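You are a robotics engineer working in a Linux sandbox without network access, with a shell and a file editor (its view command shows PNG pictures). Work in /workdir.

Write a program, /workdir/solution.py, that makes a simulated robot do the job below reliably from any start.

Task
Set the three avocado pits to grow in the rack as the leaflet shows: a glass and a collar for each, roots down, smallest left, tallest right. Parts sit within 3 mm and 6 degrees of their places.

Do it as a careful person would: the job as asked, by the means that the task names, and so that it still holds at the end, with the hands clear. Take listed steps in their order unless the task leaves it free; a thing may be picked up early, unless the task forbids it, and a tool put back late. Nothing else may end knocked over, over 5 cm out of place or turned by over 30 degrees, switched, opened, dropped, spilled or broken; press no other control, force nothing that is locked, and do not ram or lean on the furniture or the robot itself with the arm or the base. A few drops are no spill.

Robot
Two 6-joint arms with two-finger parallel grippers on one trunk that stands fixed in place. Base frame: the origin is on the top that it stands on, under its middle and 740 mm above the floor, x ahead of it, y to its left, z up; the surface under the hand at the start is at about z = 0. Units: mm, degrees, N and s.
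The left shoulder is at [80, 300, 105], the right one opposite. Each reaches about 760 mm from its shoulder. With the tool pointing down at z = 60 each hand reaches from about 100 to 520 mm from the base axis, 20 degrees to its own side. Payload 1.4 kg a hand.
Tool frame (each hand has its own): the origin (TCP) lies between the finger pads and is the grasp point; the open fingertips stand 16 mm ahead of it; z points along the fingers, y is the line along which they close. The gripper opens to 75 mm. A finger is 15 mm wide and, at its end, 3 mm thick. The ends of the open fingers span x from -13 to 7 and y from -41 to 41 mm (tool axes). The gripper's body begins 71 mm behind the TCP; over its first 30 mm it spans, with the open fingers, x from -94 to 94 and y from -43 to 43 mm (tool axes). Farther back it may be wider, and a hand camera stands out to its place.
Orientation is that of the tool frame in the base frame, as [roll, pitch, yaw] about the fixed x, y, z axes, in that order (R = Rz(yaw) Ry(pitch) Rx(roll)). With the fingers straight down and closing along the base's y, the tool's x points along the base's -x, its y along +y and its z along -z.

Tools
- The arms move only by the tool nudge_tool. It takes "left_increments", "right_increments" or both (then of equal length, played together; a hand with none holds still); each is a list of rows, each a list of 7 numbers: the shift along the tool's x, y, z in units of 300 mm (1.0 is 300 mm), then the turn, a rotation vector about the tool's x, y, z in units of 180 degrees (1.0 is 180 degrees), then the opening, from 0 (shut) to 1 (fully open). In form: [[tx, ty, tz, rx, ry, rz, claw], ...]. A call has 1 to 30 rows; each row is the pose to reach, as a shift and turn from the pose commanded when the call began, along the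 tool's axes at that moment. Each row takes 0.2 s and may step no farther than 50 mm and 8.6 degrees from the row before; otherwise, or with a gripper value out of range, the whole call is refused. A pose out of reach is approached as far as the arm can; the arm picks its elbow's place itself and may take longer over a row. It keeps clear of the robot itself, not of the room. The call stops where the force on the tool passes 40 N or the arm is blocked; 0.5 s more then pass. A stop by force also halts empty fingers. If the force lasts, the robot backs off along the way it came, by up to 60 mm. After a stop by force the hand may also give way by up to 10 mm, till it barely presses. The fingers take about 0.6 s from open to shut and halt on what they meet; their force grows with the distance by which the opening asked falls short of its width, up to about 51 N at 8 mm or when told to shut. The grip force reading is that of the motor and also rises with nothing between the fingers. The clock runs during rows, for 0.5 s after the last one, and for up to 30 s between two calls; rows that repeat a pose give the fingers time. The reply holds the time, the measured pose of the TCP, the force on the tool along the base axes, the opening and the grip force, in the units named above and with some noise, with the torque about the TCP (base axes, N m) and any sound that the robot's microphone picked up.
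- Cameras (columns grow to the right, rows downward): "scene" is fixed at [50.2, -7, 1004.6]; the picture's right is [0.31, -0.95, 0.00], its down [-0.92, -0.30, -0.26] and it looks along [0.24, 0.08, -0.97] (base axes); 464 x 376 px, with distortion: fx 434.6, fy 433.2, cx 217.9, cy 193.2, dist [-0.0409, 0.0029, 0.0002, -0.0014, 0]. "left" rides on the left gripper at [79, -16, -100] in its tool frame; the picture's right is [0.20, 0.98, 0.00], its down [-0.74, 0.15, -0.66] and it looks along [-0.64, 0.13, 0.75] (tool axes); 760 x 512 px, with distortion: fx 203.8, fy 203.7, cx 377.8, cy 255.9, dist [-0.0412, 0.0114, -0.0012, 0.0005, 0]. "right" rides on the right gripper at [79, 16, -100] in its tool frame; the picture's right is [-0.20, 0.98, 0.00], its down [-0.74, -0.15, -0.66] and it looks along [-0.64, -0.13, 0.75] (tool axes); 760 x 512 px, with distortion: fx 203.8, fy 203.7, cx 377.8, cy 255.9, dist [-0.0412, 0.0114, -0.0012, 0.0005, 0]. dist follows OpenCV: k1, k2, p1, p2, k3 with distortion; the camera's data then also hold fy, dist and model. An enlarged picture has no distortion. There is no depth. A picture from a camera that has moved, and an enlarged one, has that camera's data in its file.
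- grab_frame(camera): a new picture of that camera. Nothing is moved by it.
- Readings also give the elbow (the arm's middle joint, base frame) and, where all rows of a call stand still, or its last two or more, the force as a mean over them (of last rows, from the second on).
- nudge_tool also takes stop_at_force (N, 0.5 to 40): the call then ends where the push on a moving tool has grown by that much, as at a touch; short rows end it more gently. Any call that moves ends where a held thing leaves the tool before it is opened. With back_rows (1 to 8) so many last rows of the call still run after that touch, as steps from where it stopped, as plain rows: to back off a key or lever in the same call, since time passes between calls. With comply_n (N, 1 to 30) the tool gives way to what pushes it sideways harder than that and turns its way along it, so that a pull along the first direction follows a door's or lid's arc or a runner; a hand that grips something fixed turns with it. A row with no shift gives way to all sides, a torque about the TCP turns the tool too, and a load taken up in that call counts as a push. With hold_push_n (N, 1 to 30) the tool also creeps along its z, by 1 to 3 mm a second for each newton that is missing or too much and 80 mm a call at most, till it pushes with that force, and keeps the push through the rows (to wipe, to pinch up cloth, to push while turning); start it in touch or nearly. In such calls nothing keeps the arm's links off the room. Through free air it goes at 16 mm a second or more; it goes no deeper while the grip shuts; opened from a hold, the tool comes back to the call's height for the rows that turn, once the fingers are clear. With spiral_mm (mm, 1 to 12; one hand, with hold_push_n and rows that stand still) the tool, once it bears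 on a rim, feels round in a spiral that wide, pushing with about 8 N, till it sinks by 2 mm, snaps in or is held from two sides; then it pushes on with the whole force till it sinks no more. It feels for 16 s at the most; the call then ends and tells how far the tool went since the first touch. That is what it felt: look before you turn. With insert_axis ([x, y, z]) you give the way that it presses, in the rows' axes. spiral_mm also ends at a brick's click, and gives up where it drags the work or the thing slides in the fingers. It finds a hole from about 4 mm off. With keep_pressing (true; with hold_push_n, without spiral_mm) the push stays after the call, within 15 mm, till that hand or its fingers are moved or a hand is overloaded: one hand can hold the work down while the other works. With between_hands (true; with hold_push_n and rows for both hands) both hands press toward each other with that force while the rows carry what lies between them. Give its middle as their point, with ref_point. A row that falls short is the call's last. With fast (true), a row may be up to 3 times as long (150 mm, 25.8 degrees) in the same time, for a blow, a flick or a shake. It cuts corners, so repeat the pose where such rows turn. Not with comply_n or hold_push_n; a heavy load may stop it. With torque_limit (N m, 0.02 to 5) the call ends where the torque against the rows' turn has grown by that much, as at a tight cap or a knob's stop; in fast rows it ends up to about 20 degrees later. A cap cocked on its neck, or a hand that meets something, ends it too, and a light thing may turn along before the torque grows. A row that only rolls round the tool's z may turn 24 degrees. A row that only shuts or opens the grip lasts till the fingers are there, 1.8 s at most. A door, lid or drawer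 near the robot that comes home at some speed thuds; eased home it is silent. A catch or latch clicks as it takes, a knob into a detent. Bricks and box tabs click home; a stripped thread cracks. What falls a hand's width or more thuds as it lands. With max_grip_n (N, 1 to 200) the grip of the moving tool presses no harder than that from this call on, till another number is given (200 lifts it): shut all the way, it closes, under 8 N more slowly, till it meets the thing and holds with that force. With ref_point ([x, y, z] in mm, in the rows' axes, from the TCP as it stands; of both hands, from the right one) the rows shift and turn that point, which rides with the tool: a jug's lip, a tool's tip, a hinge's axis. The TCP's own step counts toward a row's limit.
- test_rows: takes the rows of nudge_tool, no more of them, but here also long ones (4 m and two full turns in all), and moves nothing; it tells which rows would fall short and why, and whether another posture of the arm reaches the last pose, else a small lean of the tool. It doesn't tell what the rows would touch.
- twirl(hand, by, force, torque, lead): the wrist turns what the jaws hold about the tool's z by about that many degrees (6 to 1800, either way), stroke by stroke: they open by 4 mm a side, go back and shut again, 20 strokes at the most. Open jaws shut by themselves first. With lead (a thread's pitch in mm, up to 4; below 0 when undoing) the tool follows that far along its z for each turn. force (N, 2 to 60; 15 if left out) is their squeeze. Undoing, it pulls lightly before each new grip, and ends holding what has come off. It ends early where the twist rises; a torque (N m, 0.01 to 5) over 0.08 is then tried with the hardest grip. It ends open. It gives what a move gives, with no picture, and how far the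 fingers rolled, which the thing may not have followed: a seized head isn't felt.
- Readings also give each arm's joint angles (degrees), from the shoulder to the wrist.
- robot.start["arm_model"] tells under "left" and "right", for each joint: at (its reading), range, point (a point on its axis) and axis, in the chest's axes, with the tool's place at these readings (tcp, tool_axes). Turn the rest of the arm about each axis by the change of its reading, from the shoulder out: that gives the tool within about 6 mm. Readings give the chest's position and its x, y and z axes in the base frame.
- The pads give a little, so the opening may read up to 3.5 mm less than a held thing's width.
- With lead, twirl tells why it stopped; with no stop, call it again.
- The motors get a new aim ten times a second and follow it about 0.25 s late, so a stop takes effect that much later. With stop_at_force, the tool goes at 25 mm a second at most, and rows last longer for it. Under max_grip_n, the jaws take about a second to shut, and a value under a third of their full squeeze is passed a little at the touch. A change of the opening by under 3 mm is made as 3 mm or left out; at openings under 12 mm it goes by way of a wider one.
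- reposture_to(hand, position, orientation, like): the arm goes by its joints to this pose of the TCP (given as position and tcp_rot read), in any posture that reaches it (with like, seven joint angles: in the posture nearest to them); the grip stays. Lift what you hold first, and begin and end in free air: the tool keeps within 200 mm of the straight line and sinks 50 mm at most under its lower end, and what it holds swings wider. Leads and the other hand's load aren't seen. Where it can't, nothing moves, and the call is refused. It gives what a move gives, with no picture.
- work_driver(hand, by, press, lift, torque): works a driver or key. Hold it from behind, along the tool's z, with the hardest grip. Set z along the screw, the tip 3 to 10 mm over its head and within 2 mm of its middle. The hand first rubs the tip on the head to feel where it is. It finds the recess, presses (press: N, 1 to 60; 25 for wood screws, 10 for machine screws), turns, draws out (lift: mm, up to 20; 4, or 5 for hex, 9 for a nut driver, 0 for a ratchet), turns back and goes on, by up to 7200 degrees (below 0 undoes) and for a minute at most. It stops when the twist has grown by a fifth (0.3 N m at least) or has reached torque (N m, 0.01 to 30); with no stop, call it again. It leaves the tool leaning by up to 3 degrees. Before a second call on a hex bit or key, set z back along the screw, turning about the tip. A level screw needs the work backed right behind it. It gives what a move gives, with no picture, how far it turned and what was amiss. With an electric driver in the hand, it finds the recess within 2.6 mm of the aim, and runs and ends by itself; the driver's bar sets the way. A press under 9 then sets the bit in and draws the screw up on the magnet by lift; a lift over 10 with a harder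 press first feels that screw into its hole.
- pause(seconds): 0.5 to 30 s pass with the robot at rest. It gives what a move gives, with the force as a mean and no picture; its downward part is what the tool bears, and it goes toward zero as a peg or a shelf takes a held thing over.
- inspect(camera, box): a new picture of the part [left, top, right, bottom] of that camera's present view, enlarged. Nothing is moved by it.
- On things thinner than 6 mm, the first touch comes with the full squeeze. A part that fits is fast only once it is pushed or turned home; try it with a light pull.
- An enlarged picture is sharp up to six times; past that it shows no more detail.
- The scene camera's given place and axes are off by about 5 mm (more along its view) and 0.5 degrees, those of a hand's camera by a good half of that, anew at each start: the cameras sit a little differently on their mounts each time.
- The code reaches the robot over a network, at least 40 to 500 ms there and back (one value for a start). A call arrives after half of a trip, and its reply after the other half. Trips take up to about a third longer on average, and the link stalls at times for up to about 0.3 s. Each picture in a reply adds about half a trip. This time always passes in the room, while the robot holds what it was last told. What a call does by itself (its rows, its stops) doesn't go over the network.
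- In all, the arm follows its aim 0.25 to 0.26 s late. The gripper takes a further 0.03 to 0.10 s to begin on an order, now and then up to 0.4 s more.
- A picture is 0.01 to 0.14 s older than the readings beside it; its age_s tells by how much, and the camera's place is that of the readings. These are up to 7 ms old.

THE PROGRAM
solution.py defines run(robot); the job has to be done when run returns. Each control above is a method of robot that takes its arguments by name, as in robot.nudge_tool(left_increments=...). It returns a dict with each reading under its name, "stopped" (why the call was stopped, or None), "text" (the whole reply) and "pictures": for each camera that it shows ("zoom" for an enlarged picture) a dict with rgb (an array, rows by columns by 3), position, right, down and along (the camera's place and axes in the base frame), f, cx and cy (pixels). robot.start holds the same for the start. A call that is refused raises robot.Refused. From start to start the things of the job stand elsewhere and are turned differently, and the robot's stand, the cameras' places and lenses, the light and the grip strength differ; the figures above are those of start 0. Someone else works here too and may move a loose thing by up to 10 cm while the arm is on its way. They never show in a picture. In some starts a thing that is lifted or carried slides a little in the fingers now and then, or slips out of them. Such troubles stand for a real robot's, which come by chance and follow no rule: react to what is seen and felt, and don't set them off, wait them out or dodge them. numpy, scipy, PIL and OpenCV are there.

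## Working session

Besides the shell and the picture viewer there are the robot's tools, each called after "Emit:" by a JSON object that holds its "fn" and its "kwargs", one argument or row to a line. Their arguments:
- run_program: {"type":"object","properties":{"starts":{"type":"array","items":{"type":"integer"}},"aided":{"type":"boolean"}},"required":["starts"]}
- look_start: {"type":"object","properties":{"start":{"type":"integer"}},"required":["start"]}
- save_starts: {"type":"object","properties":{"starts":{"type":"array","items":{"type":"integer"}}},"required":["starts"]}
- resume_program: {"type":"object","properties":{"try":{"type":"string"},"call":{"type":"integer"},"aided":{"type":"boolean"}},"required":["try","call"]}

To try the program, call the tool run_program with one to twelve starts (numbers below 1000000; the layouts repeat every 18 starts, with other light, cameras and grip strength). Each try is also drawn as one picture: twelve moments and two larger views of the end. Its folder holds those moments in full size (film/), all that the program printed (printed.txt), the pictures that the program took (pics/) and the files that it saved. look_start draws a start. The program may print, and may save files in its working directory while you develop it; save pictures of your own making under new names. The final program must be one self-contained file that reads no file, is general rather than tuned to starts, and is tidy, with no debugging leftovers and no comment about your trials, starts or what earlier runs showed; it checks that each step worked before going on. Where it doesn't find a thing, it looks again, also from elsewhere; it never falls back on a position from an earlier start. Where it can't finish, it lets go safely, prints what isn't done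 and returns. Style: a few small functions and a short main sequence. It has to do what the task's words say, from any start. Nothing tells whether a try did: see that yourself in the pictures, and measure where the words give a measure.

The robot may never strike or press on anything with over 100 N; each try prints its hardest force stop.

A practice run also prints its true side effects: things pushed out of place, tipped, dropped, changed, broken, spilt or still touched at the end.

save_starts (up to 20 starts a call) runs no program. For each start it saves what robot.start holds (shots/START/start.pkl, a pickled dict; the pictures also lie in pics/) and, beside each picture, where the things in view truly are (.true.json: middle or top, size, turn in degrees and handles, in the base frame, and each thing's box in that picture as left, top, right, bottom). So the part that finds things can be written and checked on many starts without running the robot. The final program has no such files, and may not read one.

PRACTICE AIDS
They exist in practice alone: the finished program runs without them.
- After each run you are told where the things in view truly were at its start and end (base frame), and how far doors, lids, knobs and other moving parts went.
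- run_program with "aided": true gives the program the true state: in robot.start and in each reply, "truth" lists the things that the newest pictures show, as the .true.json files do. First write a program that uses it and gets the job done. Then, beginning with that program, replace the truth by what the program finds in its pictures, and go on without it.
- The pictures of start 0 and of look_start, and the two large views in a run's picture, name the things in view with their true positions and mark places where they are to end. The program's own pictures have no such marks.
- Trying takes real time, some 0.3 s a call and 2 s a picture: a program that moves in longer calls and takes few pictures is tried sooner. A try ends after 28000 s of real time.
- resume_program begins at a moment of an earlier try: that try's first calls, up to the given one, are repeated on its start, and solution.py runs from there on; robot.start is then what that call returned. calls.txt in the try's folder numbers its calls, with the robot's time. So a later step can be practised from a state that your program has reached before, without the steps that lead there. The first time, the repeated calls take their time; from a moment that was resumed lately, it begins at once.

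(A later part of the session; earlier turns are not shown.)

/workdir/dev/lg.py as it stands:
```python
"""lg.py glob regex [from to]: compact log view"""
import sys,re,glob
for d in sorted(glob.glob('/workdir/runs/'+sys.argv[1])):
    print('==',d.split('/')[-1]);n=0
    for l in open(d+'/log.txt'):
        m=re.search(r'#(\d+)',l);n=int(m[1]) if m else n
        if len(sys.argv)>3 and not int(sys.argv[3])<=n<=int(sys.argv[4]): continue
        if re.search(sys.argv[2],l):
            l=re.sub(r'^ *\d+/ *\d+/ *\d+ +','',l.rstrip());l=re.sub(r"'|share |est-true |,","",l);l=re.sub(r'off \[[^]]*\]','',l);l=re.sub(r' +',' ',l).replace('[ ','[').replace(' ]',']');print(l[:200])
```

```bash
cd /workdir && cat src/70_find.py src/80_job.py
```

```text
# ---------------------------------------------------------------------- finding

TABLE = np.mgrid[20:720:6, -750:750:6, 0:1].reshape(3, -1).T.astype(float)
RAISED, LOOKOUT = np.array([(0, -10, 85, 72, 90, 0), (0, -15, 80, 82, 60, 80)])
ON_TABLE = np.array([4, 4, 0.3, 0.5, 0.5, 5])


def mask_known(cell, picture):
    """Which pixels show neither an arm nor a thing that has been found."""
    mask, eye = np.ones(picture.rgb.shape[:2], np.float32), inverse(picture.pose)
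    for thing in cell.things(but=cell.leaflet):
        seen = moved(eye, outline_points(thing))
        if np.all(seen[:, Z] > 0):
            hull = cv2.convexHull(picture.project(seen).astype(np.int32))
            cv2.fillConvexPoly(mask, hull, 0)
    for centres, radii in picture.arm_balls:
        for centre, radius in zip(moved(eye, centres), radii):
            if centre[Z] > radius + 25:
                size = int(radius * picture.focal[0] / centre[Z])
                cv2.circle(mask, picture.project(centre).astype(int).tolist(), size, 0, -1)
    return cv2.erode(mask, np.ones((5, 5)))


def likeness(picture, colour):
    """How well each pixel has this hue and about this strength of colour, from 0 to 1."""
    tint = chroma(cv2.blur(picture.rgb, (3, 3))) @ (1, 1j) / complex(*colour[:2])
    return (passes(np.abs(tint) / 0.35) * (1 - passes(np.abs(tint) / 2))
            * (1 - passes(np.abs(np.angle(tint)) / (0.6 if colour == GLASS else 0.22))))


def marks(shape):
    """Some points just within a shape's edges, and as many just outside them."""
    edges = shape.edges
    chosen = np.flatnonzero((edges.colours == shape.colour).all(1))
    chosen = np.random.default_rng(0).permutation(chosen)[:100]
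    points, outward = edges.points[chosen], unit(edges.normals[chosen].sum(1))
    return np.vstack([points + step * outward for step in (-4, max(8, np.ptp(points) / 10))])


def likely_poses(cell, pictures, shape):
    """For each spot where the pictures agree on the shape's colour, its best rests there."""
    layers = [np.dstack([likeness(picture, shape.colour), np.ones(picture.size[::-1])])
              * mask_known(cell, picture)[..., None] for picture in pictures]

    def coloured(points):
        total = 0
        for picture, layer in zip(pictures, layers):
            pixels = picture.project(moved(inverse(picture.pose), points)).astype(np.float32)
            total += cv2.remap(layer, pixels, None, cv2.INTER_NEAREST).mean(1)
        return total[:, 0] / (total[:, 1] + 0.2)

    points, scores = marks(shape), np.zeros((len(shape.rests), len(TABLE)))
    for score, rest in zip(scores, shape.rests):
        inside, outside = np.split(moved(rest, points), 2)
        likely = coloured(TABLE[:, None] + inside[:6]) > 0.3
        if likely.any():
            score[likely] = (coloured(TABLE[likely, None] + inside)
                             - coloured(TABLE[likely, None] + outside))
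        if tilt(rest) > tilt(shape.rests[0]) + 45:
            score *= 0.75
    if cell.leaflet.known:
        scores[:, cell.leaflet.distance(TABLE) < 0] = 0
    while scores.max() > 0.15:
        near = length(TABLE - TABLE[scores.max(0).argmax()]) < 36
        yield [shift(TABLE[np.argmax(score * near)]) @ shape.rests[index]
               for index in np.argsort(-scores[:, near].max(1))
               if (score := scores[index])[near].max() > 0.8 * scores.max()]
        scores[:, near] = 0


def best_cameras(cell, points):
    """The two cameras that have the nearest, steepest and freest sight of these points."""
    def merit(camera):
        eye, seen = camera.pose()[:3, 3], moved(inverse(camera.pose()), points)
        shown = camera.view.contains(camera.view.project(seen)) & ~hidden_from(cell, eye, points)
        return shown.mean() ** 3 * camera.view.focal[0] * eye[Z] / length(seen.mean(0)) ** 2
    return sorted(cameras_of(cell), key=merit)[:0:-1]


def evidence_for(cell, picture, thing, pose):
    """How many more pieces of outline speak for a lost thing near this pose than against it."""
    camera = picture.camera

    def seen_pose():
        return inverse(camera.pose()) @ thing.pose()

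    thing.put(pose, 1.5 * ON_TABLE)
    keep_heading(cell)
    jacobian = cell.estimate.jacobian(seen_pose, np.r_[camera.blocks(), thing.block])
    fit = fit_outline(picture, thing.shape, seen_pose(), cell.estimate.spread_of(jacobian),
                      hidden_in(cell, camera, thing))
    thing.local = None
    return fit.count * (fit.share - 2 * (1 - fit.share))


def identify(cell, things, poses, carrier=None):
    """Look closely at a spot, and put there the one of these things that fits, if one does."""
    points = moved(np.array(poses), things[-1].shape.edges.points[::40]).reshape(-1, 3)
    pictures = [picture for camera in best_cameras(cell, points[::len(poses)])
                if (picture := close_picture(cell, camera, points, 30))]
    guesses = list(product({thing.name: thing for thing in things}.values(), poses))
    evidence = [sum(evidence_for(cell, picture, thing, pose) for picture in pictures)
                for thing, pose in guesses]
    if max(evidence) > 40:
        thing, pose = guesses[np.argmax(evidence)]
        thing.put(pose, ON_TABLE, carrier)
        keep_heading(cell)
        if any([observe(cell, picture, thing) for picture in pictures]):
            cell.extent = np.maximum(cell.extent, (outline_points(thing) @ BEARINGS.T).max(0))
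        else:
            thing.forget()


def find(cell, pictures, colour):
    """Seek the lost things of a colour on the table, and then in their places in the rack."""
    def lost():
        return [thing for thing in cell.lost() if thing.shape.colour == colour]
    for poses in islice(likely_poses(cell, pictures, lost()[0].shape), len(lost()) + 2):
        if lost():
            identify(cell, lost(), poses)
    if cell.heading is not None and cell.rack.known:
        for step in cell.open_steps():
            if lost() and cell.parts[step].shape.colour == colour:
                identify(cell, lost(), [cell.place(step)], cell.bearer(step))


def overview(cell, camera):
    """A wide picture, with the camera's place checked against the rack."""
    if cell.rack.known and look(cell, camera, [cell.rack], 50) == [False]:
        keep_track(cell)
    picture = Picture(cell.robot.grab_frame(camera=camera.name)["pictures"][camera.name], camera)
    picture.arm_balls = [arm.balls(arm.joints, arm.felt_gap) for arm in cell.arms]
    return picture


def first_look(cell):
    """Raise both hands, and find the rack and the leaflet."""
    for swing in (0, -20, 20):
        for arm in cell.arms:
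            follow(cell, arm, np.array([arm.joints, RAISED, (swing, *LOOKOUT[1:])]), 30)
        if not cell.rack.known:
            find(cell, [overview(cell, camera) for camera in cameras_of(cell)], WOOD)
        if cell.rack.known:
            pictures = [overview(cell, camera) for camera in cameras_of(cell)]
            for poses in likely_poses(cell, pictures, cell.leaflet.shape):
                cell.leaflet.put(poses[0], ON_TABLE)
                return
    raise Setback("the rack and its leaflet aren't to be seen")


def search(cell):
    """Look over the table, from ever other places, until all things are found."""
    pictures = []
    for scatter in (10, 60, 100, 100, 140):
        for arm in cell.arms:
            target = cell.lost()[0].last_seen
            if target is None:
                target = cell.rack.pose()[:3, 3] + (0, 170 * arm.side, 0)
            target = target + cell.random.normal(0, scatter, 3) * (1, 1, 0)
            eye = 0.8 * target + 0.2 * arm.foot[:3, 3] + cell.random.normal((0, 0, 380), scatter)
            go_and_face(cell, arm, target + around(150, 20)[::4], eye)
        pictures += [overview(cell, camera) for camera in cameras_of(cell)]
        for colour in (WOOD, SEED, CLAY, GLASS):
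            wanted = any(thing.shape.colour == colour for thing in cell.lost())
            if wanted and (cell.rack.known or colour == WOOD):
                find(cell, pictures[-6:], colour)
        if not cell.lost():
            return
    raise Setback(f"the {cell.lost()[0].name} isn't to be seen")


def keep_heading(cell):
    """The rack's outline is the same both ways round; turn its frame to the known heading."""
    if cell.heading is not None and cell.rack.known and cell.heading @ cell.rack.pose()[:3, X] < 0:
        cell.rack.local = cell.rack.local @ turn(Z, 180)


def lettering(cell, picture, side):
    """Above zero if the rack's base is much more streaked under the holes than between them.

    It is zero where that side is hidden, too far off or seen too much edge on.
    """
    x, z = np.meshgrid(np.arange(-126, 126, 0.5), np.arange(7, 15))
    points = moved(cell.rack.pose(), np.stack([x, np.full(x.shape, 45 * side), z], -1))
    seen = moved(inverse(picture.camera.pose()), points)
    strip = np.log(picture.sample(picture.project(seen)).sum(-1) + 1)
    streaks = np.mean((ndimage.gaussian_filter(strip, 1)
                       - ndimage.gaussian_filter(strip, (1, 6))) ** 2, 0)
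    covered, _ = hidden_in(cell, picture.camera)(seen[4])
    shown = picture.contains(picture.project(seen[4])) & ~covered
    off_hole = np.abs((x[0] + HOLE_PITCH / 2) % HOLE_PITCH - HOLE_PITCH / 2)
    under, between = shown & (off_hole < 22), shown & (off_hole > 33)
    to_eye = picture.pose[:3, 3] - points.mean((0, 1))
    facing = side * cell.rack.pose()[:3, Y] @ unit(to_eye)
    if under.sum() < 80 or between.sum() < 25 or facing < max(0.25, length(to_eye) / 1100):
        return 0
    return np.log(np.median(streaks[under]) / np.median(streaks[between])) - 1.2


def read_side(cell, side):
    """Look at one long side of the rack; tells how much it looks lettered."""
    strip = moved(cell.rack.pose(), [(x, 47 * side, 11) for x in range(-120, 121, 20)])
    eye = moved(cell.rack.pose(), [(0, 220 * side, 200)])[0] + cell.random.normal(0, 20, 3)
    arm = min(cell.arms, key=lambda arm: length(arm.reading_at(RAISED)[:3, 3] - eye))
    go_and_face(cell, arm, strip, eye)
    picture = close_picture(cell, arm.camera, outline_points(cell.rack), 25)
    return lettering(cell, picture, side) if observe(cell, picture, cell.rack) else 0


def find_heading(cell):
    """Left and right are as seen from the rack's labelled side."""
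    evidence = 0
    for _ in range(3):
        evidence += read_side(cell, -1) - read_side(cell, 1)
        if abs(evidence) > 1:
            cell.heading = np.sign(evidence) * cell.rack.pose()[:3, X]
            keep_heading(cell)
            return
        keep_track(cell)
    raise Setback("the rack's labels aren't to be seen")


def find_all(cell):
    if not cell.leaflet.known:
        first_look(cell)
    if cell.lost():
        search(cell)
    if cell.heading is None:
        find_heading(cell)
    keep_track(cell)


# --------------------------------------------------------------- choosing grips

AZIMUTHS = turn(Z, np.arange(0, 360, 10))
STANDOFF, HOVER, LIFT = 65, 30, 60

# grip: the tool pose in the part's frame. rest: where it is put down on its way, if it is.
Plan = namedtuple("Plan", "cost arm part grip rest", defaults=[None])


def stance_costs(cell, arm, part, tools):
    """How tight it is to pass through all these tool poses; inf where it can't be done.

    Till the part is in the fingers something is kept in reserve, but less after setbacks.
    """
    joints = arm.solve(np.array(tools))
    margin, reserve = joint_margin(joints).min(0), 0 if arm.held else 3 / (1 + cell.setbacks)
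    able, costs = margin > 1 + 2 * reserve, np.full(margin.shape, np.inf)
    room = clearances(cell, arm, joints[:, able], open_gap(part), part).min(0)
    tightness = np.exp(-room / 10).sum(-1) + 40 / margin[able] + (joints[0, able, 0] / 45) ** 2
    costs[able] = np.where(room.min(-1) > reserve - 3, tightness, np.inf)
    return costs


def open_gap(part):
    return part.kind.width + 14


def backed_off(tool):
    return slide(Z, 15) @ tool @ slide(Z, -55)


def picking_costs(cell, arm, part, tools):
    passed = [tools @ slide(Z, -short) for short in (0, STANDOFF / 2, STANDOFF)]
    return stance_costs(cell, arm, part, passed + [slide(Z, LIFT) @ tools])


def placing_costs(cell, arm, part, tools):
    passed = [slide(Z, height) @ tools for height in (0, part.kind.depth + HOVER)]
    return stance_costs(cell, arm, part, passed + [backed_off(tools)])


def cheapest(plans):
    return min(plans, key=lambda plan: plan.cost)


def plan_move(cell, part, start, end):
    """The best way to take a part from one pose to another, turned any way about its axis.

    After setbacks, chance has a say, so that other ways get tried.
    """
    plans = []
    for arm in cell.arms:
        grips = AZIMUTHS[:, None] @ part.kind.grips
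        picking = picking_costs(cell, arm, part, start @ grips)
        placing = placing_costs(cell, arm, part, end @ grips)
        costs = picking.min(0) + placing.min(0) + 0.7 * np.arange(len(part.kind.grips))
        costs += cell.random.uniform(0, 2 * cell.setbacks, len(costs))
        best = np.argmin(costs)
        plans.append(Plan(costs[best], arm, part, grips[np.argmin(picking[:, best]), best]))
    return cheapest(plans)


def free_rests(cell, part):
    """Poses, in random order, in which a part can be left clear of the other things."""
    within = (TABLE @ BEARINGS.T < cell.extent - 25).all(1)
    rests = part.shape.rests if part.shape.colour == SEED else part.shape.rests[:1]
    for spot in cell.random.permutation(TABLE[within]):
        pose = shift(spot) @ cell.random.choice(rests)
        centres = moved(pose, part.shape.balls[:, :3])
        if all(thing.distance(centres).min() > 45 for thing in cell.things(part)):
            yield pose


def plan_relay(cell, part, rest, place):
    there = plan_move(cell, part, grip_frame(part), rest)
    return there._replace(cost=there.cost + plan_move(cell, part, rest, place).cost, rest=rest)


def grip_frame(part):
    """The frame for a part's grips; a pit in its collar is taken as if it stood upright."""
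    return shift(part.pose()[:3, 3]) if part.is_pit and part.carrier else part.pose()


def plan_step(cell, step):
    """How to bring a part to its place or, failing that, to where it can be retaken."""
    kind, place = cell.parts[step].kind, cell.place(step)
    parts = [part for part in cell.parts if part.kind is kind and part not in cell.placed.values()]
    parts = [part for part in parts if part.carrier] or parts
    plan = cheapest(plan_move(cell, part, grip_frame(part), place) for part in parts)
    if plan.cost == np.inf:
        plan = cheapest([plan] + [plan_relay(cell, part, rest, place) for part in parts
                                  for rest in islice(free_rests(cell, part), 30)])
    if plan.cost == np.inf:
        cell.lose(plan.part)
        raise Setback(f"no grip takes the {kind.name} to its place")
    return plan


# ---------------------------------------------------------- picking and placing

IN_HAND, SEATED, BEDDED = np.array([2, 1, 2, 3, 4, 3]), spread(1, 2), spread(0.2, 4)


def pick(cell, arm, part, grip):
    """Look, close in, look again, grip the part and lift it."""
    park(cell, cell.other(arm))
    arm.gap = open_gap(part)
    travel(cell, arm, arm.solve(grip_frame(part) @ grip @ slide(Z, -STANDOFF)))
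    keep_track(cell)
    for short, tolerance in ((35, 3), (6, 1.5)):
        if not (look(cell, arm.camera, [part])[0] or look_all_round(cell, [part])[0]):
            cell.lose(part)
            raise Setback(f"the {part.name} isn't where it was")
        settle(cell, arm, grip_frame(part) @ grip @ slide(Z, -short), tolerance)
    settle(cell, arm, grip_frame(part) @ grip, 1)
    set_fingers(cell, arm, 0, max_grip_n=part.kind.force)
    lift = part.kind.depth + HOVER if part.carrier else LIFT
    part.taken_from = part.pose()
    off_centre = (inverse(arm.pose()) @ grip_frame(part) @ grip)[Y, 3]
    part.put(shift(-off_centre * arm.pose()[:3, Y]) @ part.pose(), IN_HAND, arm)
    arm.held = part
    check_hold(cell, arm)
    glide(cell, arm, slide(Z, lift) @ arm.pose())
    check_hold(cell, arm)
    look_all_round(cell, [part])


def check_hold(cell, arm):
    part = arm.held
    if part and abs(arm.felt_gap - part.kind.width + 1) > 6:
        arm.held = None
        cell.lose(part)
        raise Setback(f"the {part.name} isn't in the fingers")


def tool_for(arm, pose, height=0):
    """The tool pose that brings the held part so high over this pose."""
    return slide(Z, height) @ pose @ inverse(arm.held.pose()) @ arm.pose()


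def held_costs(cell, arm, pose):
    """How tight it is to bring the held part to this pose, for each turn about its axis."""
    return placing_costs(cell, arm, arm.held, tool_for(arm, pose @ AZIMUTHS, 2))


def carry_over(cell, arm, pose):
    """Carry the held part over a pose; tells how it is turned about its axis there."""
    costs = held_costs(cell, arm, pose)
    if costs.min() == np.inf:
        raise Blocked(f"the {arm.held.name} can't be placed as it is held")
    azimuth = AZIMUTHS[np.argmin(costs)]
    travel(cell, arm, arm.solve(tool_for(arm, pose @ azimuth, arm.held.kind.depth + HOVER)))
    check_hold(cell, arm)
    return azimuth


def watch_from_side(cell, arm, seated):
    """Bring the other arm's camera to where it sees across the fingers that place a part."""
    other, part = cell.other(arm), arm.held
    points = moved(slide(Z, -HOVER) @ part.pose(), part.shape.balls[:, :3])
    across = unit(seated[:3, Y] * (1, 1, 0))
    across *= np.sign(across @ (other.foot - seated)[:3, 3])
    eye = points.mean(0) + 250 * across + (0, 0, 100)
    go_and_face(cell, other, points, eye, arm.solve(np.array([seated, backed_off(seated)])))


def put_in(cell, arm, step):
    """Carry the held part over its place, line it up by sight, lower it and let it go."""
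    part, kind = arm.held, arm.held.kind
    under = cell.bearer(step)
    azimuth = carry_over(cell, arm, cell.place(step))

    def seat():
        pose = cell.place(step)
        if part.is_pit:
            pose[:2, 3] = moved(under.pose(), [(0, 0, 15)])[0, :2]
        return pose @ azimuth

    def line_up(height, tolerance, reach):
        """Hold the part so high over its seat, truest at this reach below its origin."""
        check_hold(cell, arm)
        if not all(look_all_round(cell, [under, part])):
            keep_track(cell)
            raise Setback(f"the {part.name} and the {under.name} don't show as expected")
        point = moved(inverse(arm.pose()) @ part.pose(), [(0, 0, -reach)])[0]
        settle(cell, arm, tool_for(arm, seat(), height), (tolerance, tolerance, 1.5), point)

    watch_from_side(cell, arm, tool_for(arm, seat()))
    if under is not cell.rack:
        look_all_round(cell, [cell.rack])
    line_up(kind.depth + 8, 1.5, 0)
    if part.is_pit:
        line_up(kind.depth + 3, 1.2, kind.depth)
        lower(cell, arm, tool_for(arm, seat(), 10))
        line_up(4, 0.7, 0)
        bed_in(cell, arm, under, seat())
    else:
        line_up(kind.depth + 3, 0.5, 0)
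        lower(cell, arm, tool_for(arm, seat(), 2))
        let_go(cell, arm, seat(), SEATED, under)


def bed_in(cell, arm, collar, seat):
    """Let the collar's cone centre a pit before it is let go, or else it rolls askew."""
    over_rim = moved(inverse(collar.pose()) @ tool_for(arm, seat), [FINGERTIP])[0, Z] - COLLAR_TOP
    for press in (2.5, 1):
        glide(cell, arm, tool_for(arm, seat, max(0, 1.5 - over_rim) - press), 3)
    cell.estimate.loosen(collar.block, level_spread(0.7, 0))
    let_go(cell, arm, seat, BEDDED, collar)


def put_down(cell, arm, rest):
    """Leave the held part on the table."""
    rest = rest @ carry_over(cell, arm, rest)
    look_all_round(cell, [arm.held])
    lower(cell, arm, tool_for(arm, rest, 1))
    let_go(cell, arm, rest, ON_TABLE)


def lower(cell, arm, tool):
    """Go down slowly, and come back up if something is in the way."""
    start = arm.pose()
    way = twist_between(start, tool)
    shares = np.linspace(0, 1, min(int(length(way) / 4), 28) + 2)[1:]
    line = start @ from_twist(np.outer(shares, way))
    send(cell, arm, arm.reading_at(arm.solve(line)), stop_at_force=18)
    check_hold(cell, arm)
    if arm.pose()[Z, 3] - tool[Z, 3] > 4.5:
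        glide(cell, arm, slide(Z, HOVER) @ start)
        raise Setback(f"the {arm.held.name} doesn't go in")


def let_go(cell, arm, pose, freedom, carrier=None):
    part, arm.held = arm.held, None
    part.put(pose, freedom, carrier)
    set_fingers(cell, arm, open_gap(part))
    glide(cell, arm, backed_off(arm.pose()))


def sits_in_place(cell, part, step):
    """Whether a part is seen to sit in its place; in doubt, look from elsewhere."""
    points = moved(cell.place(step), part.shape.balls[:, :3]) + (0, 0, 30)
    for arm in (None, *cell.arms):
        if arm:
            towards = unit((arm.foot - cell.place(step))[:3, 3] * (1, 1, 0))
            go_and_face(cell, arm, points, points.mean(0) + 200 * towards + (0, 0, 80))
        seen = look_all_round(cell, [cell.bearer(step), part])[1]
        error = inverse(cell.place(step)) @ part.pose()
        doubt = np.sqrt(cell.estimate.covariance.diagonal()[part.block[3:5]].sum())
        if seen and length(error[:3, 3]) < 2.5 and tilt(error) + 1.5 * doubt < 6:
            return True
    if not seen:
        cell.lose(part)
    return False


# ---------------------------------------------------------------------- the job

def bring_part(cell, step):
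    """Bring a part to this step's place and tell which, or bring one a stage nearer."""
    for arm in cell.arms:
        if arm.held:
            park(cell, cell.other(arm))
            part = arm.held
            break
    else:
        _, arm, part, grip, rest = plan_step(cell, step)
        pick(cell, arm, part, grip)
        if rest is not None:
            put_down(cell, arm, rest)
            return None
    put_in(cell, arm, step)
    return part


def do_step(cell, step):
    there = [part for part in cell.parts if part.kind is cell.parts[step].kind
             and length((part.pose() - cell.place(step))[:3, 3]) < 2.3 and tilt(part.pose()) < 3.5]
    part = there[0] if there else bring_part(cell, step)
    if part:
        if not sits_in_place(cell, part, step):
            raise Setback(f"the {part.name} doesn't sit in its place")
        cell.placed[step], cell.setbacks = part, 0


def empty_hand(cell, arm):
    """Leave what the hand holds on the table, open it and raise it."""
    with suppress(Setback):
        check_hold(cell, arm)
    if arm.held and not cell.seeking():
        rests = list(islice(free_rests(cell, arm.held), 100)) or [arm.held.taken_from]
        put_down(cell, arm, min(rests, key=lambda rest: held_costs(cell, arm, rest).min()))
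    if not arm.held and not arm.gap:
        set_fingers(cell, arm, FULL_GAP)
    for _ in range(int((165 - arm.pose()[Z, 3]) / 30)):
        glide(cell, arm, slide(Z, 30) @ arm.pose())


def withdraw(cell):
    """Leave both hands empty and parked, as far as that can be done."""
    for _, action, arm in product(range(2), (empty_hand, park), cell.arms):
        with suppress(Setback):
            action(cell, arm)


def run(robot):
    cell = Cell(robot)
    for _ in range(50):
        try:
            find_all(cell)
            do_step(cell, cell.open_steps()[0])
            if not cell.open_steps():
                withdraw(cell)
                keep_track(cell)
        except Setback as setback:
            print(f"Setback: {setback}.")
            cell.setbacks += 1
            withdraw(cell)
        if not cell.open_steps() or cell.setbacks > PATIENCE:
            break
    missing = [cell.parts[step].name for step in cell.open_steps()]
    print("Not in place: " + ", ".join(missing) if missing else "All parts are in place.")
```

```bash
cd /workdir && cat dev/build.py && ls dev && wc -l dev/hooks.py dev/sab.py && cat dev/hooks.py dev/sab.py && python3 dev/build.py final && wc -l solution.py
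```

```text
import glob,sys
src=''.join(open(f).read() for f in sorted(glob.glob('/workdir/src/*.py'))).rstrip()+'\n'
open('/workdir/dev/sol.py','w').write(src)
if len(sys.argv)>1:
    extra=''.join('\n\n'+open(f'/workdir/dev/{a}.py').read() for a in sys.argv[1:] if a!='final')
    open('/workdir/solution.py','w').write(src+extra)
__pycache__
aided.py
build.py
c1.py
c2.py
c3.py
c4.py
c5.py
c6.py
d1.py
d2.py
d3.py
d4.py
e.py
ed.py
ex.py
g1.py
g2.py
g3.py
g4.py
g5.py
g6.py
hooks.py
kin.py
lg.py
mm.sh
mock.py
overview.py
poses.pkl
rp.py
sab.py
sol.py
t1.py
t10.py
t2.py
t3.py
t4.py
t5.py
t6.py
t7.py
t8.py
t9.py
tile.py
v1.py
v2.py
v3.py
v4.py
v5.py
vis0.py
w1.py
x1.py
x1a.py
x2.py
x3.py
x4.py
xr.py
  89 dev/hooks.py
  15 dev/sab.py
 104 total
# ---- development hooks
import pickle as _pk, time as _time, os as _os, traceback as _tb, sys as _sys
np.set_printoptions(precision=1, suppress=True, linewidth=170)
_LOG = open('log.txt', 'w'); _N = [0]; _TRUTH = {}; _T0 = _time.time(); _CELL = []; _SIM = [0]
_os.makedirs('ov', exist_ok=True); _os.makedirs('st', exist_ok=True)
def log(*a): print('%4.0f/%3.0f/%4.0f' % (_time.time() - _T0, _time.process_time(), _SIM[0]), *a, file=_LOG, flush=True)
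def _state(cell):
    names = {id(t): i for i, t in enumerate(_all(cell) + cell.arms)}
    return dict(e=cell.estimate.errors.copy(), c=cell.estimate.covariance.astype(np.float32), extent=cell.extent, placed={k: cell.parts.index(p) for k, p in cell.placed.items()}, heading=cell.heading,
                things=[(t.local, t.freedom, names.get(id(t.carrier))) for t in _all(cell)],
                arms=[(a.reading, a.joints, a.felt_gap, a.gap, names.get(id(a.held))) for a in cell.arms])
def _all(cell): return [cell.scene, cell.arms[0].camera, cell.arms[1].camera, cell.rack, cell.leaflet] + cell.parts
class _Robot:
    def __init__(s, r):
        s.r = r; s.start = r.start; s.Refused = r.Refused; s.truth = r.start.get('truth')
        _pk.dump(r.start, open('st/start.pkl', 'wb'))
    def __getattr__(s, name):
        def call(**kw):
            reply = getattr(s.r, name)(**kw); _N[0] += 1
            if reply.get('time_s'): _SIM[0] = reply['time_s']
            if reply.get('pictures'):
                s.truth = reply.get('truth')
                data = dict(list(reply['pictures'].values())[0]); data.pop('rgb')
                _pk.dump(dict(state=_state(_CELL[0]), data=data, cam=kw['camera'], truth=s.truth), open('st/%03d.pkl' % _N[0], 'wb'))
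            else:
                odd = {k: v for k, v in reply.items() if v is not None and 'joints allow' not in k and not k.startswith(('left_', 'right_', 'chest', 'text', 'time_s', 'pictures', 'truth'))}
                if odd: log('   #%d' % _N[0], odd)
            return reply
        return call
_Cell = Cell
def Cell(robot):
    _CELL.append(_Cell(_Robot(robot))); return _CELL[0]
_send = send
def send(cell, arm, readings, **o):
    r = _send(cell, arm, readings, **o)
    log('  #%d' % _N[0], arm.name[0], _sys._getframe(2).f_code.co_name, len(readings), 'at', arm.pose()[:3, 3], 'err', (arm.reading - readings[-1])[:3, 3], 'F', arm.force, 'gap', arm.felt_gap, o or '')
    return r
_fit = fit_outline; _FITS = []
def fit_outline(picture, shape, pose, prior, hidden):
    f = _fit(picture, shape, pose, prior, hidden); _FITS.append((f, pose, hidden)); return f
_observe = observe
def truth_of(cell, thing):
    c = moved(thing.pose(), [(0, 0, {'glass': 45, 'collar': 12, 'rack': 41, 'split pit': -9.1, 'budding pit': -6.1, 'leafy pit': 11.2}[thing.name])])[0]
    ts = [t for t in cell.robot.truth or [] if thing.name.split()[0] in t['name']]
    if not ts: return ''
    t = min(ts, key=lambda t: length(t['centre'] - c))
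    return 'est-true %s tilt %.1f/%s' % (c - t['centre'], tilt(thing.pose()), t['tilt'])
def observe(cell, picture, thing):
    if not picture: return None
    _FITS.clear(); share = _observe(cell, picture, thing)
    f, pose, hidden = max(_FITS, key=lambda t: t[0].share)
    log('   #%d' % _N[0], picture.camera.name[0], thing.name + (str(cell.parts.index(thing)) if thing in cell.parts else ''), 'share', ['%.2f' % t[0].share for t in _FITS], 'n', f.count, 'off', f.offset, truth_of(cell, thing))
    if not hasattr(picture, 'ov'): picture.ov = np.clip(picture.rgb, 0, 255).astype(np.uint8)[..., ::-1].copy(); picture.n = _N[0]
    if f.count:
        pose = pose @ from_twist(f.offset); e = visible_edges(thing.shape, pose, picture, hidden)
        for p in picture.project(moved(pose, e.points)): cv2.circle(picture.ov, tuple(np.rint(p).astype(int)), 1, (255, 0, 0) if share else (0, 0, 255), -1)
    cv2.imwrite('ov/%03d_%s.jpg' % (picture.n, picture.camera.name[0]), picture.ov)
    return share
def _sb(s, *a):
    Exception.__init__(s, *a); log('SETBACK #%d' % _N[0], *a); _pk.dump(dict(state=_state(_CELL[0])), open('st/%03d_setback.pkl' % _N[0], 'wb'))
Setback.__init__ = _sb
_lettering = lettering
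def lettering(cell, picture, side):
    r = _lettering(cell, picture, side); log('LETTER #%d' % _N[0], side, '%.2f' % r); return r
_identify = identify; _evidence = evidence_for; _EV = []
def evidence_for(*a): _EV.append(_evidence(*a)); return _EV[-1]
def identify(cell, things, poses, carrier=None):
    _EV.clear(); _identify(cell, things, poses, carrier); got = [t for t in things if t.known]
    ev = np.reshape(_EV, (len({t.name for t in things}), len(poses), -1)).sum(-1).max(1)
    log('IDENT #%d' % _N[0], poses[0][:2, 3], len(poses), ev.round(), got[0].name + ' tilt %.0f' % tilt(got[0].pose()) if got else 'rejected ' + things[0].name)
_do_step = do_step
def do_step(cell, step):
    P = cell.rack.pose(); log('STEP #%d' % _N[0], step, 'rack', P[:2, 3], round(np.degrees(np.arctan2(P[1, 0], P[0, 0])), 1)); _do_step(cell, step)
_pick = pick
def pick(cell, arm, part, grip):
    log('PICK #%d' % _N[0], arm.name, part.name, 'lean %.0f' % np.degrees(np.arctan2(-grip[2, 0], -grip[2, 2])), part.pose()[:3, 3]); _pick(cell, arm, part, grip)
_sits = sits_in_place
def sits_in_place(cell, part, step):
    r = _sits(cell, part, step)
    if part.known: e = inverse(cell.place(step)) @ part.pose(); log('CHECK #%d' % _N[0], part.name, r, e[:3, 3], truth_of(cell, part) or 'tilt %.1f' % tilt(e))
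    return r
_run = run
def run(robot):
    try: _run(robot)
    except Exception: log('CRASH', _tb.format_exc())
    if robot.start.get('truth') is not None:
        ts = {}
        for c in ('scene', 'left', 'right'): ts.update({(t['name'], tuple(t['centre'])): t for t in robot.grab_frame(camera=c)['truth']})
        log('END', [(t['name'][:5], t['tilt']) for t in ts.values() if t['centre'][2] > 60 and 'leaflet' not in t['name']])
# dev only: lets the held part fall now and then while it is carried
_send2 = send; _R = np.random.default_rng(); _DROPS = []
def send(cell, arm, readings, **o):
    if arm.held and _sys._getframe(3).f_code.co_name == 'carry_over' and len(readings) > 5 and len(_DROPS) < 4 and arm.held not in _DROPS and _R.random() < .4:
        k = _R.integers(2, len(readings) - 1); _DROPS.append(arm.held)
        tw = twist_between(arm.reading, np.array(readings[:k + 1])) / spread(300, 180)
        gaps = np.zeros(k + 1); gaps[-2:] = (arm.held.kind.width + 12) / 75
        arm.read(cell.robot.nudge_tool(**{arm.name + '_increments': np.c_[tw, gaps].tolist()}))
        _send2(cell, arm, [arm.reading] * 4)
        ts = {}
        for c in ('scene', 'left', 'right'): ts.update({(t['name'], tuple(t['centre'])): t for t in cell.robot.grab_frame(camera=c)['truth']})
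        known = [p.pose()[:2, 3] for p in cell.parts if p.known and p is not arm.held and p.kind is arm.held.kind]
        log('DROP #%d' % _N[0], arm.held.name, 'from', arm.held.pose()[:3, 3], [(t['centre'], t['tilt']) for t in ts.values() if arm.held.name.split()[0] in t['name'] and all(length(p - t['centre'][:2]) > 14 for p in known)])
        return 'dropped'
    return _send2(cell, arm, readings, **o)
1660 solution.py
```

```bash
cd /workdir && python3 dev/build.py hooks && cp -r src /tmp/src_baseline && echo ok
```

```text
ok
```

Emit:
{"fn": "run_program", "kwargs": {
  "starts": [50,51,53,36,37,38]
}}

```text
start 50: the program ran to its end; ended at 673 s after 448 calls; force stops 0; side effects: none; picture: runs/026_start50/film.png
truly, at the start (base frame, mm): sprouting rack middle [289.0, 7.0, 41.0], turned -78.0 degrees; tall glass middle [346.0, 203.0, 45.0], turned -74.0 degrees; pit collar middle [98.0, 117.0, 12.0], turned 80.0 degrees; tall glass middle [435.0, 110.0, 45.0], turned -166.0 degrees; pit collar middle [247.0, 261.0, 12.0], turned -115.0 degrees; tall glass middle [444.0, 255.0, 45.0], turned -83.0 degrees; pit collar middle [362.0, 309.0, 12.0], turned -89.0 degrees; split avocado pit middle [289.0, -218.0, 17.0], turned 48.0 degrees; budding avocado pit middle [129.0, -152.0, 17.0], turned -3.0 degrees; leafy avocado pit middle [418.0, -188.0, 17.0], turned 39.0 degrees; red cup middle [342.0, 424.0, 23.0], turned -90.0 degrees; cup lid middle [432.0, 420.0, 11.0], turned -90.0 degrees; cup lid middle [252.0, 416.0, 11.0], turned -90.0 degrees; purple cup middle [432.0, 513.0, 23.0], turned -90.0 degrees; white cup middle [342.0, 513.0, 23.0], turned -90.0 degrees; cup lid middle [252.0, 509.0, 11.0], turned -90.0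 degrees
truly, at the end (base frame, mm): sprouting rack middle [289.0, 7.0, 41.0], turned -78.0 degrees; tall glass middle [289.0, 7.0, 65.0], turned -93.0 degrees; pit collar middle [305.0, -68.0, 113.0], turned 21.0 degrees; tall glass middle [305.0, -69.0, 65.0], turned 173.0 degrees; pit collar middle [289.0, 6.0, 113.0], turned -111.0 degrees; tall glass middle [273.0, 83.0, 65.0], turned -143.0 degrees; pit collar middle [273.0, 84.0, 113.0], turned 176.0 degrees; split avocado pit middle [273.0, 84.0, 120.0], turned 32.0 degrees; budding avocado pit middle [289.0, 6.0, 123.0], turned 8.0 degrees; leafy avocado pit middle [305.0, -68.0, 141.0], turned 62.0 degrees
All parts are in place.

start 51: the program ran to its end; ended at 643 s after 448 calls; force stops 0; side effects: none; picture: runs/026_start51/film.png
truly, at the start (base frame, mm): sprouting rack middle [321.0, -70.0, 41.0], turned 6.0 degrees; tall glass middle [330.0, 120.0, 45.0], turned 52.0 degrees; pit collar middle [220.0, 56.0, 12.0], turned 7.0 degrees; tall glass middle [456.0, 148.0, 45.0], turned 133.0 degrees; pit collar middle [213.0, 161.0, 12.0], turned -116.0 degrees; tall glass middle [371.0, 191.0, 45.0], turned -81.0 degrees; pit collar middle [298.0, 222.0, 12.0], turned 12.0 degrees; split avocado pit middle [366.0, -255.0, 17.0], turned 27.0 degrees; budding avocado pit middle [231.0, -348.0, 17.0], turned 49.0 degrees; leafy avocado pit middle [454.0, -269.0, 17.0], turned 37.0 degrees; red cup middle [342.0, 324.0, 23.0], turned -90.0 degrees; cup lid middle [432.0, 320.0, 11.0], turned -90.0 degrees; purple cup middle [432.0, 413.0, 23.0], turned -90.0 degrees; white cup middle [342.0, 413.0, 23.0], turned -90.0 degrees; cup lid middle [252.0, 316.0, 11.0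], turned -90.0 degrees; cup lid middle [252.0, 409.0, 11.0], turned -90.0 degrees
truly, at the end (base frame, mm): sprouting rack middle [321.0, -70.0, 41.0], turned 6.0 degrees; tall glass middle [243.0, -80.0, 65.0], turned 47.0 degrees; pit collar middle [320.0, -70.0, 113.0], turned 17.0 degrees; tall glass middle [398.0, -61.0, 65.0], turned 137.0 degrees; pit collar middle [398.0, -61.0, 113.0], turned 160.0 degrees; tall glass middle [321.0, -70.0, 65.0], turned -107.0 degrees; pit collar middle [243.0, -79.0, 113.0], turned 9.0 degrees; split avocado pit middle [243.0, -79.0, 120.0], turned 65.0 degrees; budding avocado pit middle [320.0, -70.0, 123.0], turned 67.0 degrees; leafy avocado pit middle [398.0, -61.0, 141.0], turned 56.0 degrees; red cup middle [342.0, 324.0, 23.0], turned -90.0 degrees; white cup middle [342.0, 413.0, 23.0], turned -90.0 degrees
Setback: the right arm fell short: right hand out of reach, approached as far as the arm can.
All parts are in place.

start 53: the program ran to its end; ended at 732 s after 475 calls; force stops 0; side effects: none; picture: runs/026_start53/film.png
truly, at the start (base frame, mm): sprouting rack middle [287.0, -28.0, 41.0], turned -86.0 degrees; tall glass middle [398.0, 63.0, 45.0], turned -11.0 degrees; pit collar middle [140.0, 36.0, 12.0], turned -158.0 degrees; tall glass middle [327.0, 206.0, 45.0], turned 164.0 degrees; pit collar middle [163.0, 178.0, 12.0], turned -65.0 degrees; tall glass middle [418.0, 251.0, 45.0], turned -157.0 degrees; pit collar middle [298.0, 286.0, 12.0], turned -102.0 degrees; budding avocado pit middle [158.0, -217.0, 17.0], turned -8.0 degrees; leafy avocado pit middle [357.0, -270.0, 17.0], turned 41.0 degrees; cup lid middle [382.0, 370.0, 11.0], turned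 -90.0 degrees; red cup middle [292.0, 374.0, 23.0], turned -90.0 degrees; purple cup middle [382.0, 463.0, 23.0], turned -90.0 degrees; white cup middle [292.0, 463.0, 23.0], turned -90.0 degrees; cup lid middle [202.0, 366.0, 11.0], turned -90.0 degrees; yellow cup middle [382.0, 552.0, 23.0], turned -90.0 degrees; cup lid middle [202.0, 459.0, 11.0], turned -90.0 degrees
truly, at the end (base frame, mm): sprouting rack middle [287.0, -28.0, 41.0], turned -86.0 degrees; tall glass middle [293.0, -105.0, 65.0], turned -30.0 degrees; pit collar middle [287.0, -29.0, 113.0], turned 138.0 degrees; tall glass middle [282.0, 50.0, 65.0], turned 140.0 degrees; pit collar middle [292.0, -105.0, 113.0], turned -119.0 degrees; tall glass middle [287.0, -29.0, 65.0], turned 158.0 degrees; pit collar middle [281.0, 51.0, 113.0], turned -99.0 degrees; split avocado pit middle [281.0, 51.0, 120.0], turned 75.0 degrees; budding avocado pit middle [288.0, -29.0, 123.0], turned 85.0 degrees; leafy avocado pit middle [292.0, -105.0, 141.0], turned 55.0 degrees
All parts are in place.

start 36: the program ran to its end; ended at 509 s after 462 calls; force stops 0; side effects: none; picture: runs/026_start36/film.png
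truly, at the start (base frame, mm): sprouting rack middle [273.0, -29.0, 41.0], turned 13.0 degrees; tall glass middle [347.0, 177.0, 45.0], turned 158.0 degrees; pit collar middle [263.0, 96.0, 12.0], turned -77.0 degrees; tall glass middle [548.0, 304.0, 45.0], turned -79.0 degrees; pit collar middle [267.0, 223.0, 12.0], turned -121.0 degrees; tall glass middle [422.0, 251.0, 45.0], turned 50.0 degrees; pit collar middle [277.0, 319.0, 12.0], turned -72.0 degrees; split avocado pit middle [238.0, -180.0, 17.0], turned 18.0 degrees; budding avocado pit middle [154.0, -191.0, 17.0], turned 49.0 degrees; leafy avocado pit middle [403.0, -209.0, 17.0], turned 35.0 degrees; red cup middle [342.0, 424.0, 23.0], turned -90.0 degrees; cup lid middle [432.0, 420.0, 11.0], turned -90.0 degrees; cup lid middle [252.0, 416.0, 11.0], turned -90.0 degrees; purple cup middle [432.0, 513.0, 23.0], turned -90.0 degrees; white cup middle [342.0, 513.0, 23.0], turned -90.0 degrees; cup lid middle [252.0, 509.0, 11.0], turned -90.0 degrees
truly, at the end (base frame, mm): sprouting rack middle [273.0, -29.0, 41.0], turned 13.0 degrees; tall glass middle [272.0, -29.0, 65.0], turned 125.0 degrees; pit collar middle [272.0, -29.0, 113.0], turned -34.0 degrees; pit collar middle [197.0, -47.0, 113.0], turned -127.0 degrees; tall glass middle [197.0, -47.0, 65.0], turned -15.0 degrees; pit collar middle [349.0, -11.0, 113.0], turned -170.0 degrees; leafy avocado pit middle [349.0, -11.0, 141.0], turned 73.0 degrees
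All parts are in place.

start 37: the program ran to its end; ended at 1070 s after 672 calls; force stops 0; side effects: none; picture: runs/026_start37/film.png
truly, at the start (base frame, mm): sprouting rack middle [266.0, -173.0, 41.0], turned 164.0 degrees; tall glass middle [292.0, 34.0, 45.0], turned -26.0 degrees; pit collar middle [195.0, -28.0, 12.0], turned -8.0 degrees; tall glass middle [434.0, -49.0, 45.0], turned 59.0 degrees; pit collar middle [339.0, 144.0, 12.0], turned -95.0 degrees; tall glass middle [524.0, 66.0, 45.0], turned -102.0 degrees; pit collar middle [419.0, 50.0, 12.0], turned 16.0 degrees; split avocado pit middle [328.0, -347.0, 17.0], turned -13.0 degrees; budding avocado pit middle [244.0, -427.0, 17.0], turned 21.0 degrees; leafy avocado pit middle [436.0, -388.0, 17.0], turned 41.0 degrees; purple cup middle [432.0, 313.0, 23.0], turned -90.0 degrees; white cup middle [342.0, 313.0, 23.0], turned -90.0 degrees; red cup middle [342.0, 224.0, 23.0], turned -90.0 degrees; cup lid middle [432.0, 220.0, 11.0], turned -90.0 degrees; yellow cup middle [432.0, 402.0, 23.0], turned -90.0 degrees; green cup middle [342.0, 402.0, 23.0], turned -90.0 degrees
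truly, at the end (base frame, mm): sprouting rack middle [266.0, -173.0, 41.0], turned 164.0 degrees; tall glass middle [192.0, -150.0, 65.0], turned -157.0 degrees; pit collar middle [400.0, -72.0, 12.0], turned -166.0 degrees; tall glass middle [340.0, -194.0, 65.0], turned 53.0 degrees; pit collar middle [266.0, -173.0, 113.0], turned -161.0 degrees; tall glass middle [265.0, -173.0, 65.0], turned -126.0 degrees; pit collar middle [340.0, -195.0, 113.0], turned -10.0 degrees; split avocado pit middle [328.0, -347.0, 17.0], turned -13.0 degrees; budding avocado pit middle [244.0, -427.0, 17.0], turned 21.0 degrees; leafy avocado pit middle [436.0, -388.0, 17.0], turned 41.0 degrees; white cup middle [342.0, 313.0, 23.0], turned -90.0 degrees
Setback: the right arm fell short: stopped in row 5 (right hand): the held thing left the tool; the commanded pose is now the measured one.
Setback: no grip takes the glass to its place.
Setback: no grip takes the glass to its place.
Setback: the left arm fell short: None.
Setback: the collar doesn't go in.
Setback: the collar doesn't go in.
Setback: the collar doesn't go in.
Setback: the collar isn't where it was.
Setback: the collar doesn't go in.
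Setback: the collar doesn't go in.
Setback: the collar doesn't go in.
Setback: the right arm fell short: stopped in row 5 (right hand): the held thing left the tool; the commanded pose is now the measured one.
Not in place: collar, split pit, budding pit, leafy pit

start 38: the program ran to its end; ended at 565 s after 437 calls; force stops 0; side effects: none; picture: runs/026_start38/film.png
truly, at the start (base frame, mm): sprouting rack middle [372.0, 8.0, 41.0], turned 94.0 degrees; tall glass middle [280.0, 220.0, 45.0], turned -12.0 degrees; pit collar middle [173.0, 91.0, 12.0], turned 27.0 degrees; tall glass middle [374.0, 227.0, 45.0], turned 119.0 degrees; pit collar middle [227.0, 316.0, 12.0], turned 156.0 degrees; tall glass middle [397.0, 302.0, 45.0], turned -77.0 degrees; pit collar middle [321.0, 303.0, 12.0], turned 80.0 degrees; split avocado pit middle [280.0, -197.0, 17.0], turned 36.0 degrees; budding avocado pit middle [153.0, -185.0, 17.0], turned 47.0 degrees; leafy avocado pit middle [449.0, -238.0, 17.0], turned 29.0 degrees; red cup middle [342.0, 424.0, 23.0], turned -90.0 degrees; cup lid middle [432.0, 420.0, 11.0], turned -90.0 degrees; cup lid middle [252.0, 416.0, 11.0], turned -90.0 degrees; purple cup middle [432.0, 513.0, 23.0], turned -90.0 degrees; white cup middle [342.0, 513.0, 23.0], turned -90.0 degrees; pit nursery leaflet middle [591.0, 89.0, 133.0], turned -92.0 degrees
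truly, at the end (base frame, mm): sprouting rack middle [372.0, 8.0, 41.0], turned 94.0 degrees; tall glass middle [377.0, -70.0, 65.0], turned -22.0 degrees; pit collar middle [371.0, 8.0, 113.0], turned 91.0 degrees; tall glass middle [372.0, 8.0, 65.0], turned 44.0 degrees; pit collar middle [366.0, 86.0, 113.0], turned 58.0 degrees; tall glass middle [366.0, 86.0, 65.0], turned -155.0 degrees; pit collar middle [378.0, -69.0, 113.0], turned -23.0 degrees; split avocado pit middle [378.0, -69.0, 120.0], turned 63.0 degrees; budding avocado pit middle [371.0, 8.0, 123.0], turned 24.0 degrees; leafy avocado pit middle [366.0, 86.0, 141.0], turned -11.0 degrees
All parts are in place.
```

```bash
cd /workdir/dev && python3 lg.py '026_start37' 'STEP|PICK|IDENT|CHECK|SETBACK|CRASH' | cut -c1-170 | tail -60; python3 lg.py '026_start51' 'SETBACK|CRASH|PICK' | cut -c1-170
```

```text
IDENT #30 [338. 138.] 1 [230.] collar tilt 0
IDENT #32 [416. 42.] 1 [233.] collar tilt 0
IDENT #34 [518. 60.] 1 [367.] glass tilt 0
IDENT #36 [434. -54.] 1 [280.] glass tilt 0
IDENT #38 [296. 30.] 1 [202.] glass tilt 0
STEP #49 0 rack [268.4 -179.3] 164.3
PICK #49 right glass lean 40 [436.3 -53.8 0.]
CHECK #93 glass True [-0.2 -0.6 -0.2] tilt 0.4
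STEP #100 1 rack [268.2 -179.] 164.2
PICK #100 right glass lean 40 [292.7 28.2 -0.1]
SETBACK #119 the right arm fell short: stopped in row 5 (right hand): the held thing left the tool; the commanded pose is now the measured one
SETBACK #119 the glass isnt in the fingers
IDENT #130 [386. -60.] 2 [297.] glass tilt 90
STEP #140 1 rack [268.6 -179.1] 164.2
PICK #140 left glass lean 40 [526. 63.1 -0.2]
CHECK #170 glass True [-0.2 0.2 -0.3] tilt 0.6
STEP #178 2 rack [268.5 -179.1] 164.2
SETBACK #178 no grip takes the glass to its place
IDENT #189 [386. -54.] 2 [364.] glass tilt 90
STEP #193 2 rack [268.4 -178.6] 164.2
SETBACK #193 no grip takes the glass to its place
IDENT #205 [356. -120.] 3 [243.] glass tilt 90
STEP #212 2 rack [267.9 -178.3] 164.2
PICK #212 left glass lean 70 [339.1 -135.7 20.]
SETBACK #244 the left arm fell short: None
STEP #256 2 rack [267.9 -178.3] 164.2
PICK #256 right glass lean 30 [416. -60. 0.]
CHECK #293 glass True [-0.2 -1. -1.5] tilt 0.7
STEP #297 3 rack [267.8 -178.2] 164.3
PICK #297 right collar lean 24 [419.3 46.8 0.1]
CHECK #332 collar True [0.2 0.1 0.4] tilt 0.3
STEP #338 4 rack [267.8 -178.2] 164.3
PICK #338 right collar lean 40 [338.6 139.8 -0.]
CHECK #370 collar True [-0.2 0.1 0.4] tilt 0.1
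STEP #377 5 rack [267.8 -178.2] 164.2
PICK #377 right collar lean 24 [185.9 -37.8 0.2]
SETBACK #414 the collar doesnt go in
STEP #426 5 rack [267.7 -178.2] 164.2
PICK #426 right collar lean 24 [361.4 -445.7 0.]
SETBACK #451 the collar doesnt go in
STEP #463 5 rack [267.8 -178.1] 164.3
PICK #463 right collar lean 24 [361.9 -445. 0.]
SETBACK #487 the collar doesnt go in
STEP #501 5 rack [267.8 -178.1] 164.3
PICK #501 right collar lean 16 [428. -84. 0.]
SETBACK #510 the collar isnt where it was
IDENT #524 [440. -18.] 1 [201.] collar tilt 0
STEP #528 5 rack [267.6 -178.2] 164.3
PICK #528 right collar lean 24 [443.1 -17.2 0.]
SETBACK #562 the collar doesnt go in
STEP #574 5 rack [267.7 -178.] 164.3
PICK #574 right collar lean 32 [355.2 -446.9 0.]
SETBACK #603 the collar doesnt go in
STEP #615 5 rack [267.6 -178.] 164.3
PICK #615 right collar lean 16 [362.7 -439.4 0.]
SETBACK #642 the collar doesnt go in
STEP #655 5 rack [267.6 -178.] 164.3
PICK #655 right collar lean 32 [404. -78. 0.]
SETBACK #667 the right arm fell short: stopped in row 5 (right hand): the held thing left the tool; the commanded pose is now the measured one
SETBACK #667 the collar isnt in the fingers
== 026_start51
PICK #43 right glass lean 40 [339.7 118.3 -0.1]
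PICK #84 left glass lean 40 [378.5 190.1 -0.]
PICK #129 left glass lean 40 [460.9 149. 0.]
PICK #171 left collar lean 24 [300.3 220.9 -0.1]
SETBACK #187 the right arm fell short: right hand out of reach approached as far as the arm can
PICK #199 left collar lean 24 [397.6 149.3 -0.]
PICK #237 right collar lean 24 [225.3 52.7 0.]
PICK #275 right collar lean 40 [215.8 157.4 0.2]
PICK #314 right split pit lean 75 [381. -264.9 17.8]
PICK #356 right budding pit lean 82 [248.6 -357.4 17.7]
PICK #398 right leafy pit lean 82 [469.7 -256.4 17.7]
```

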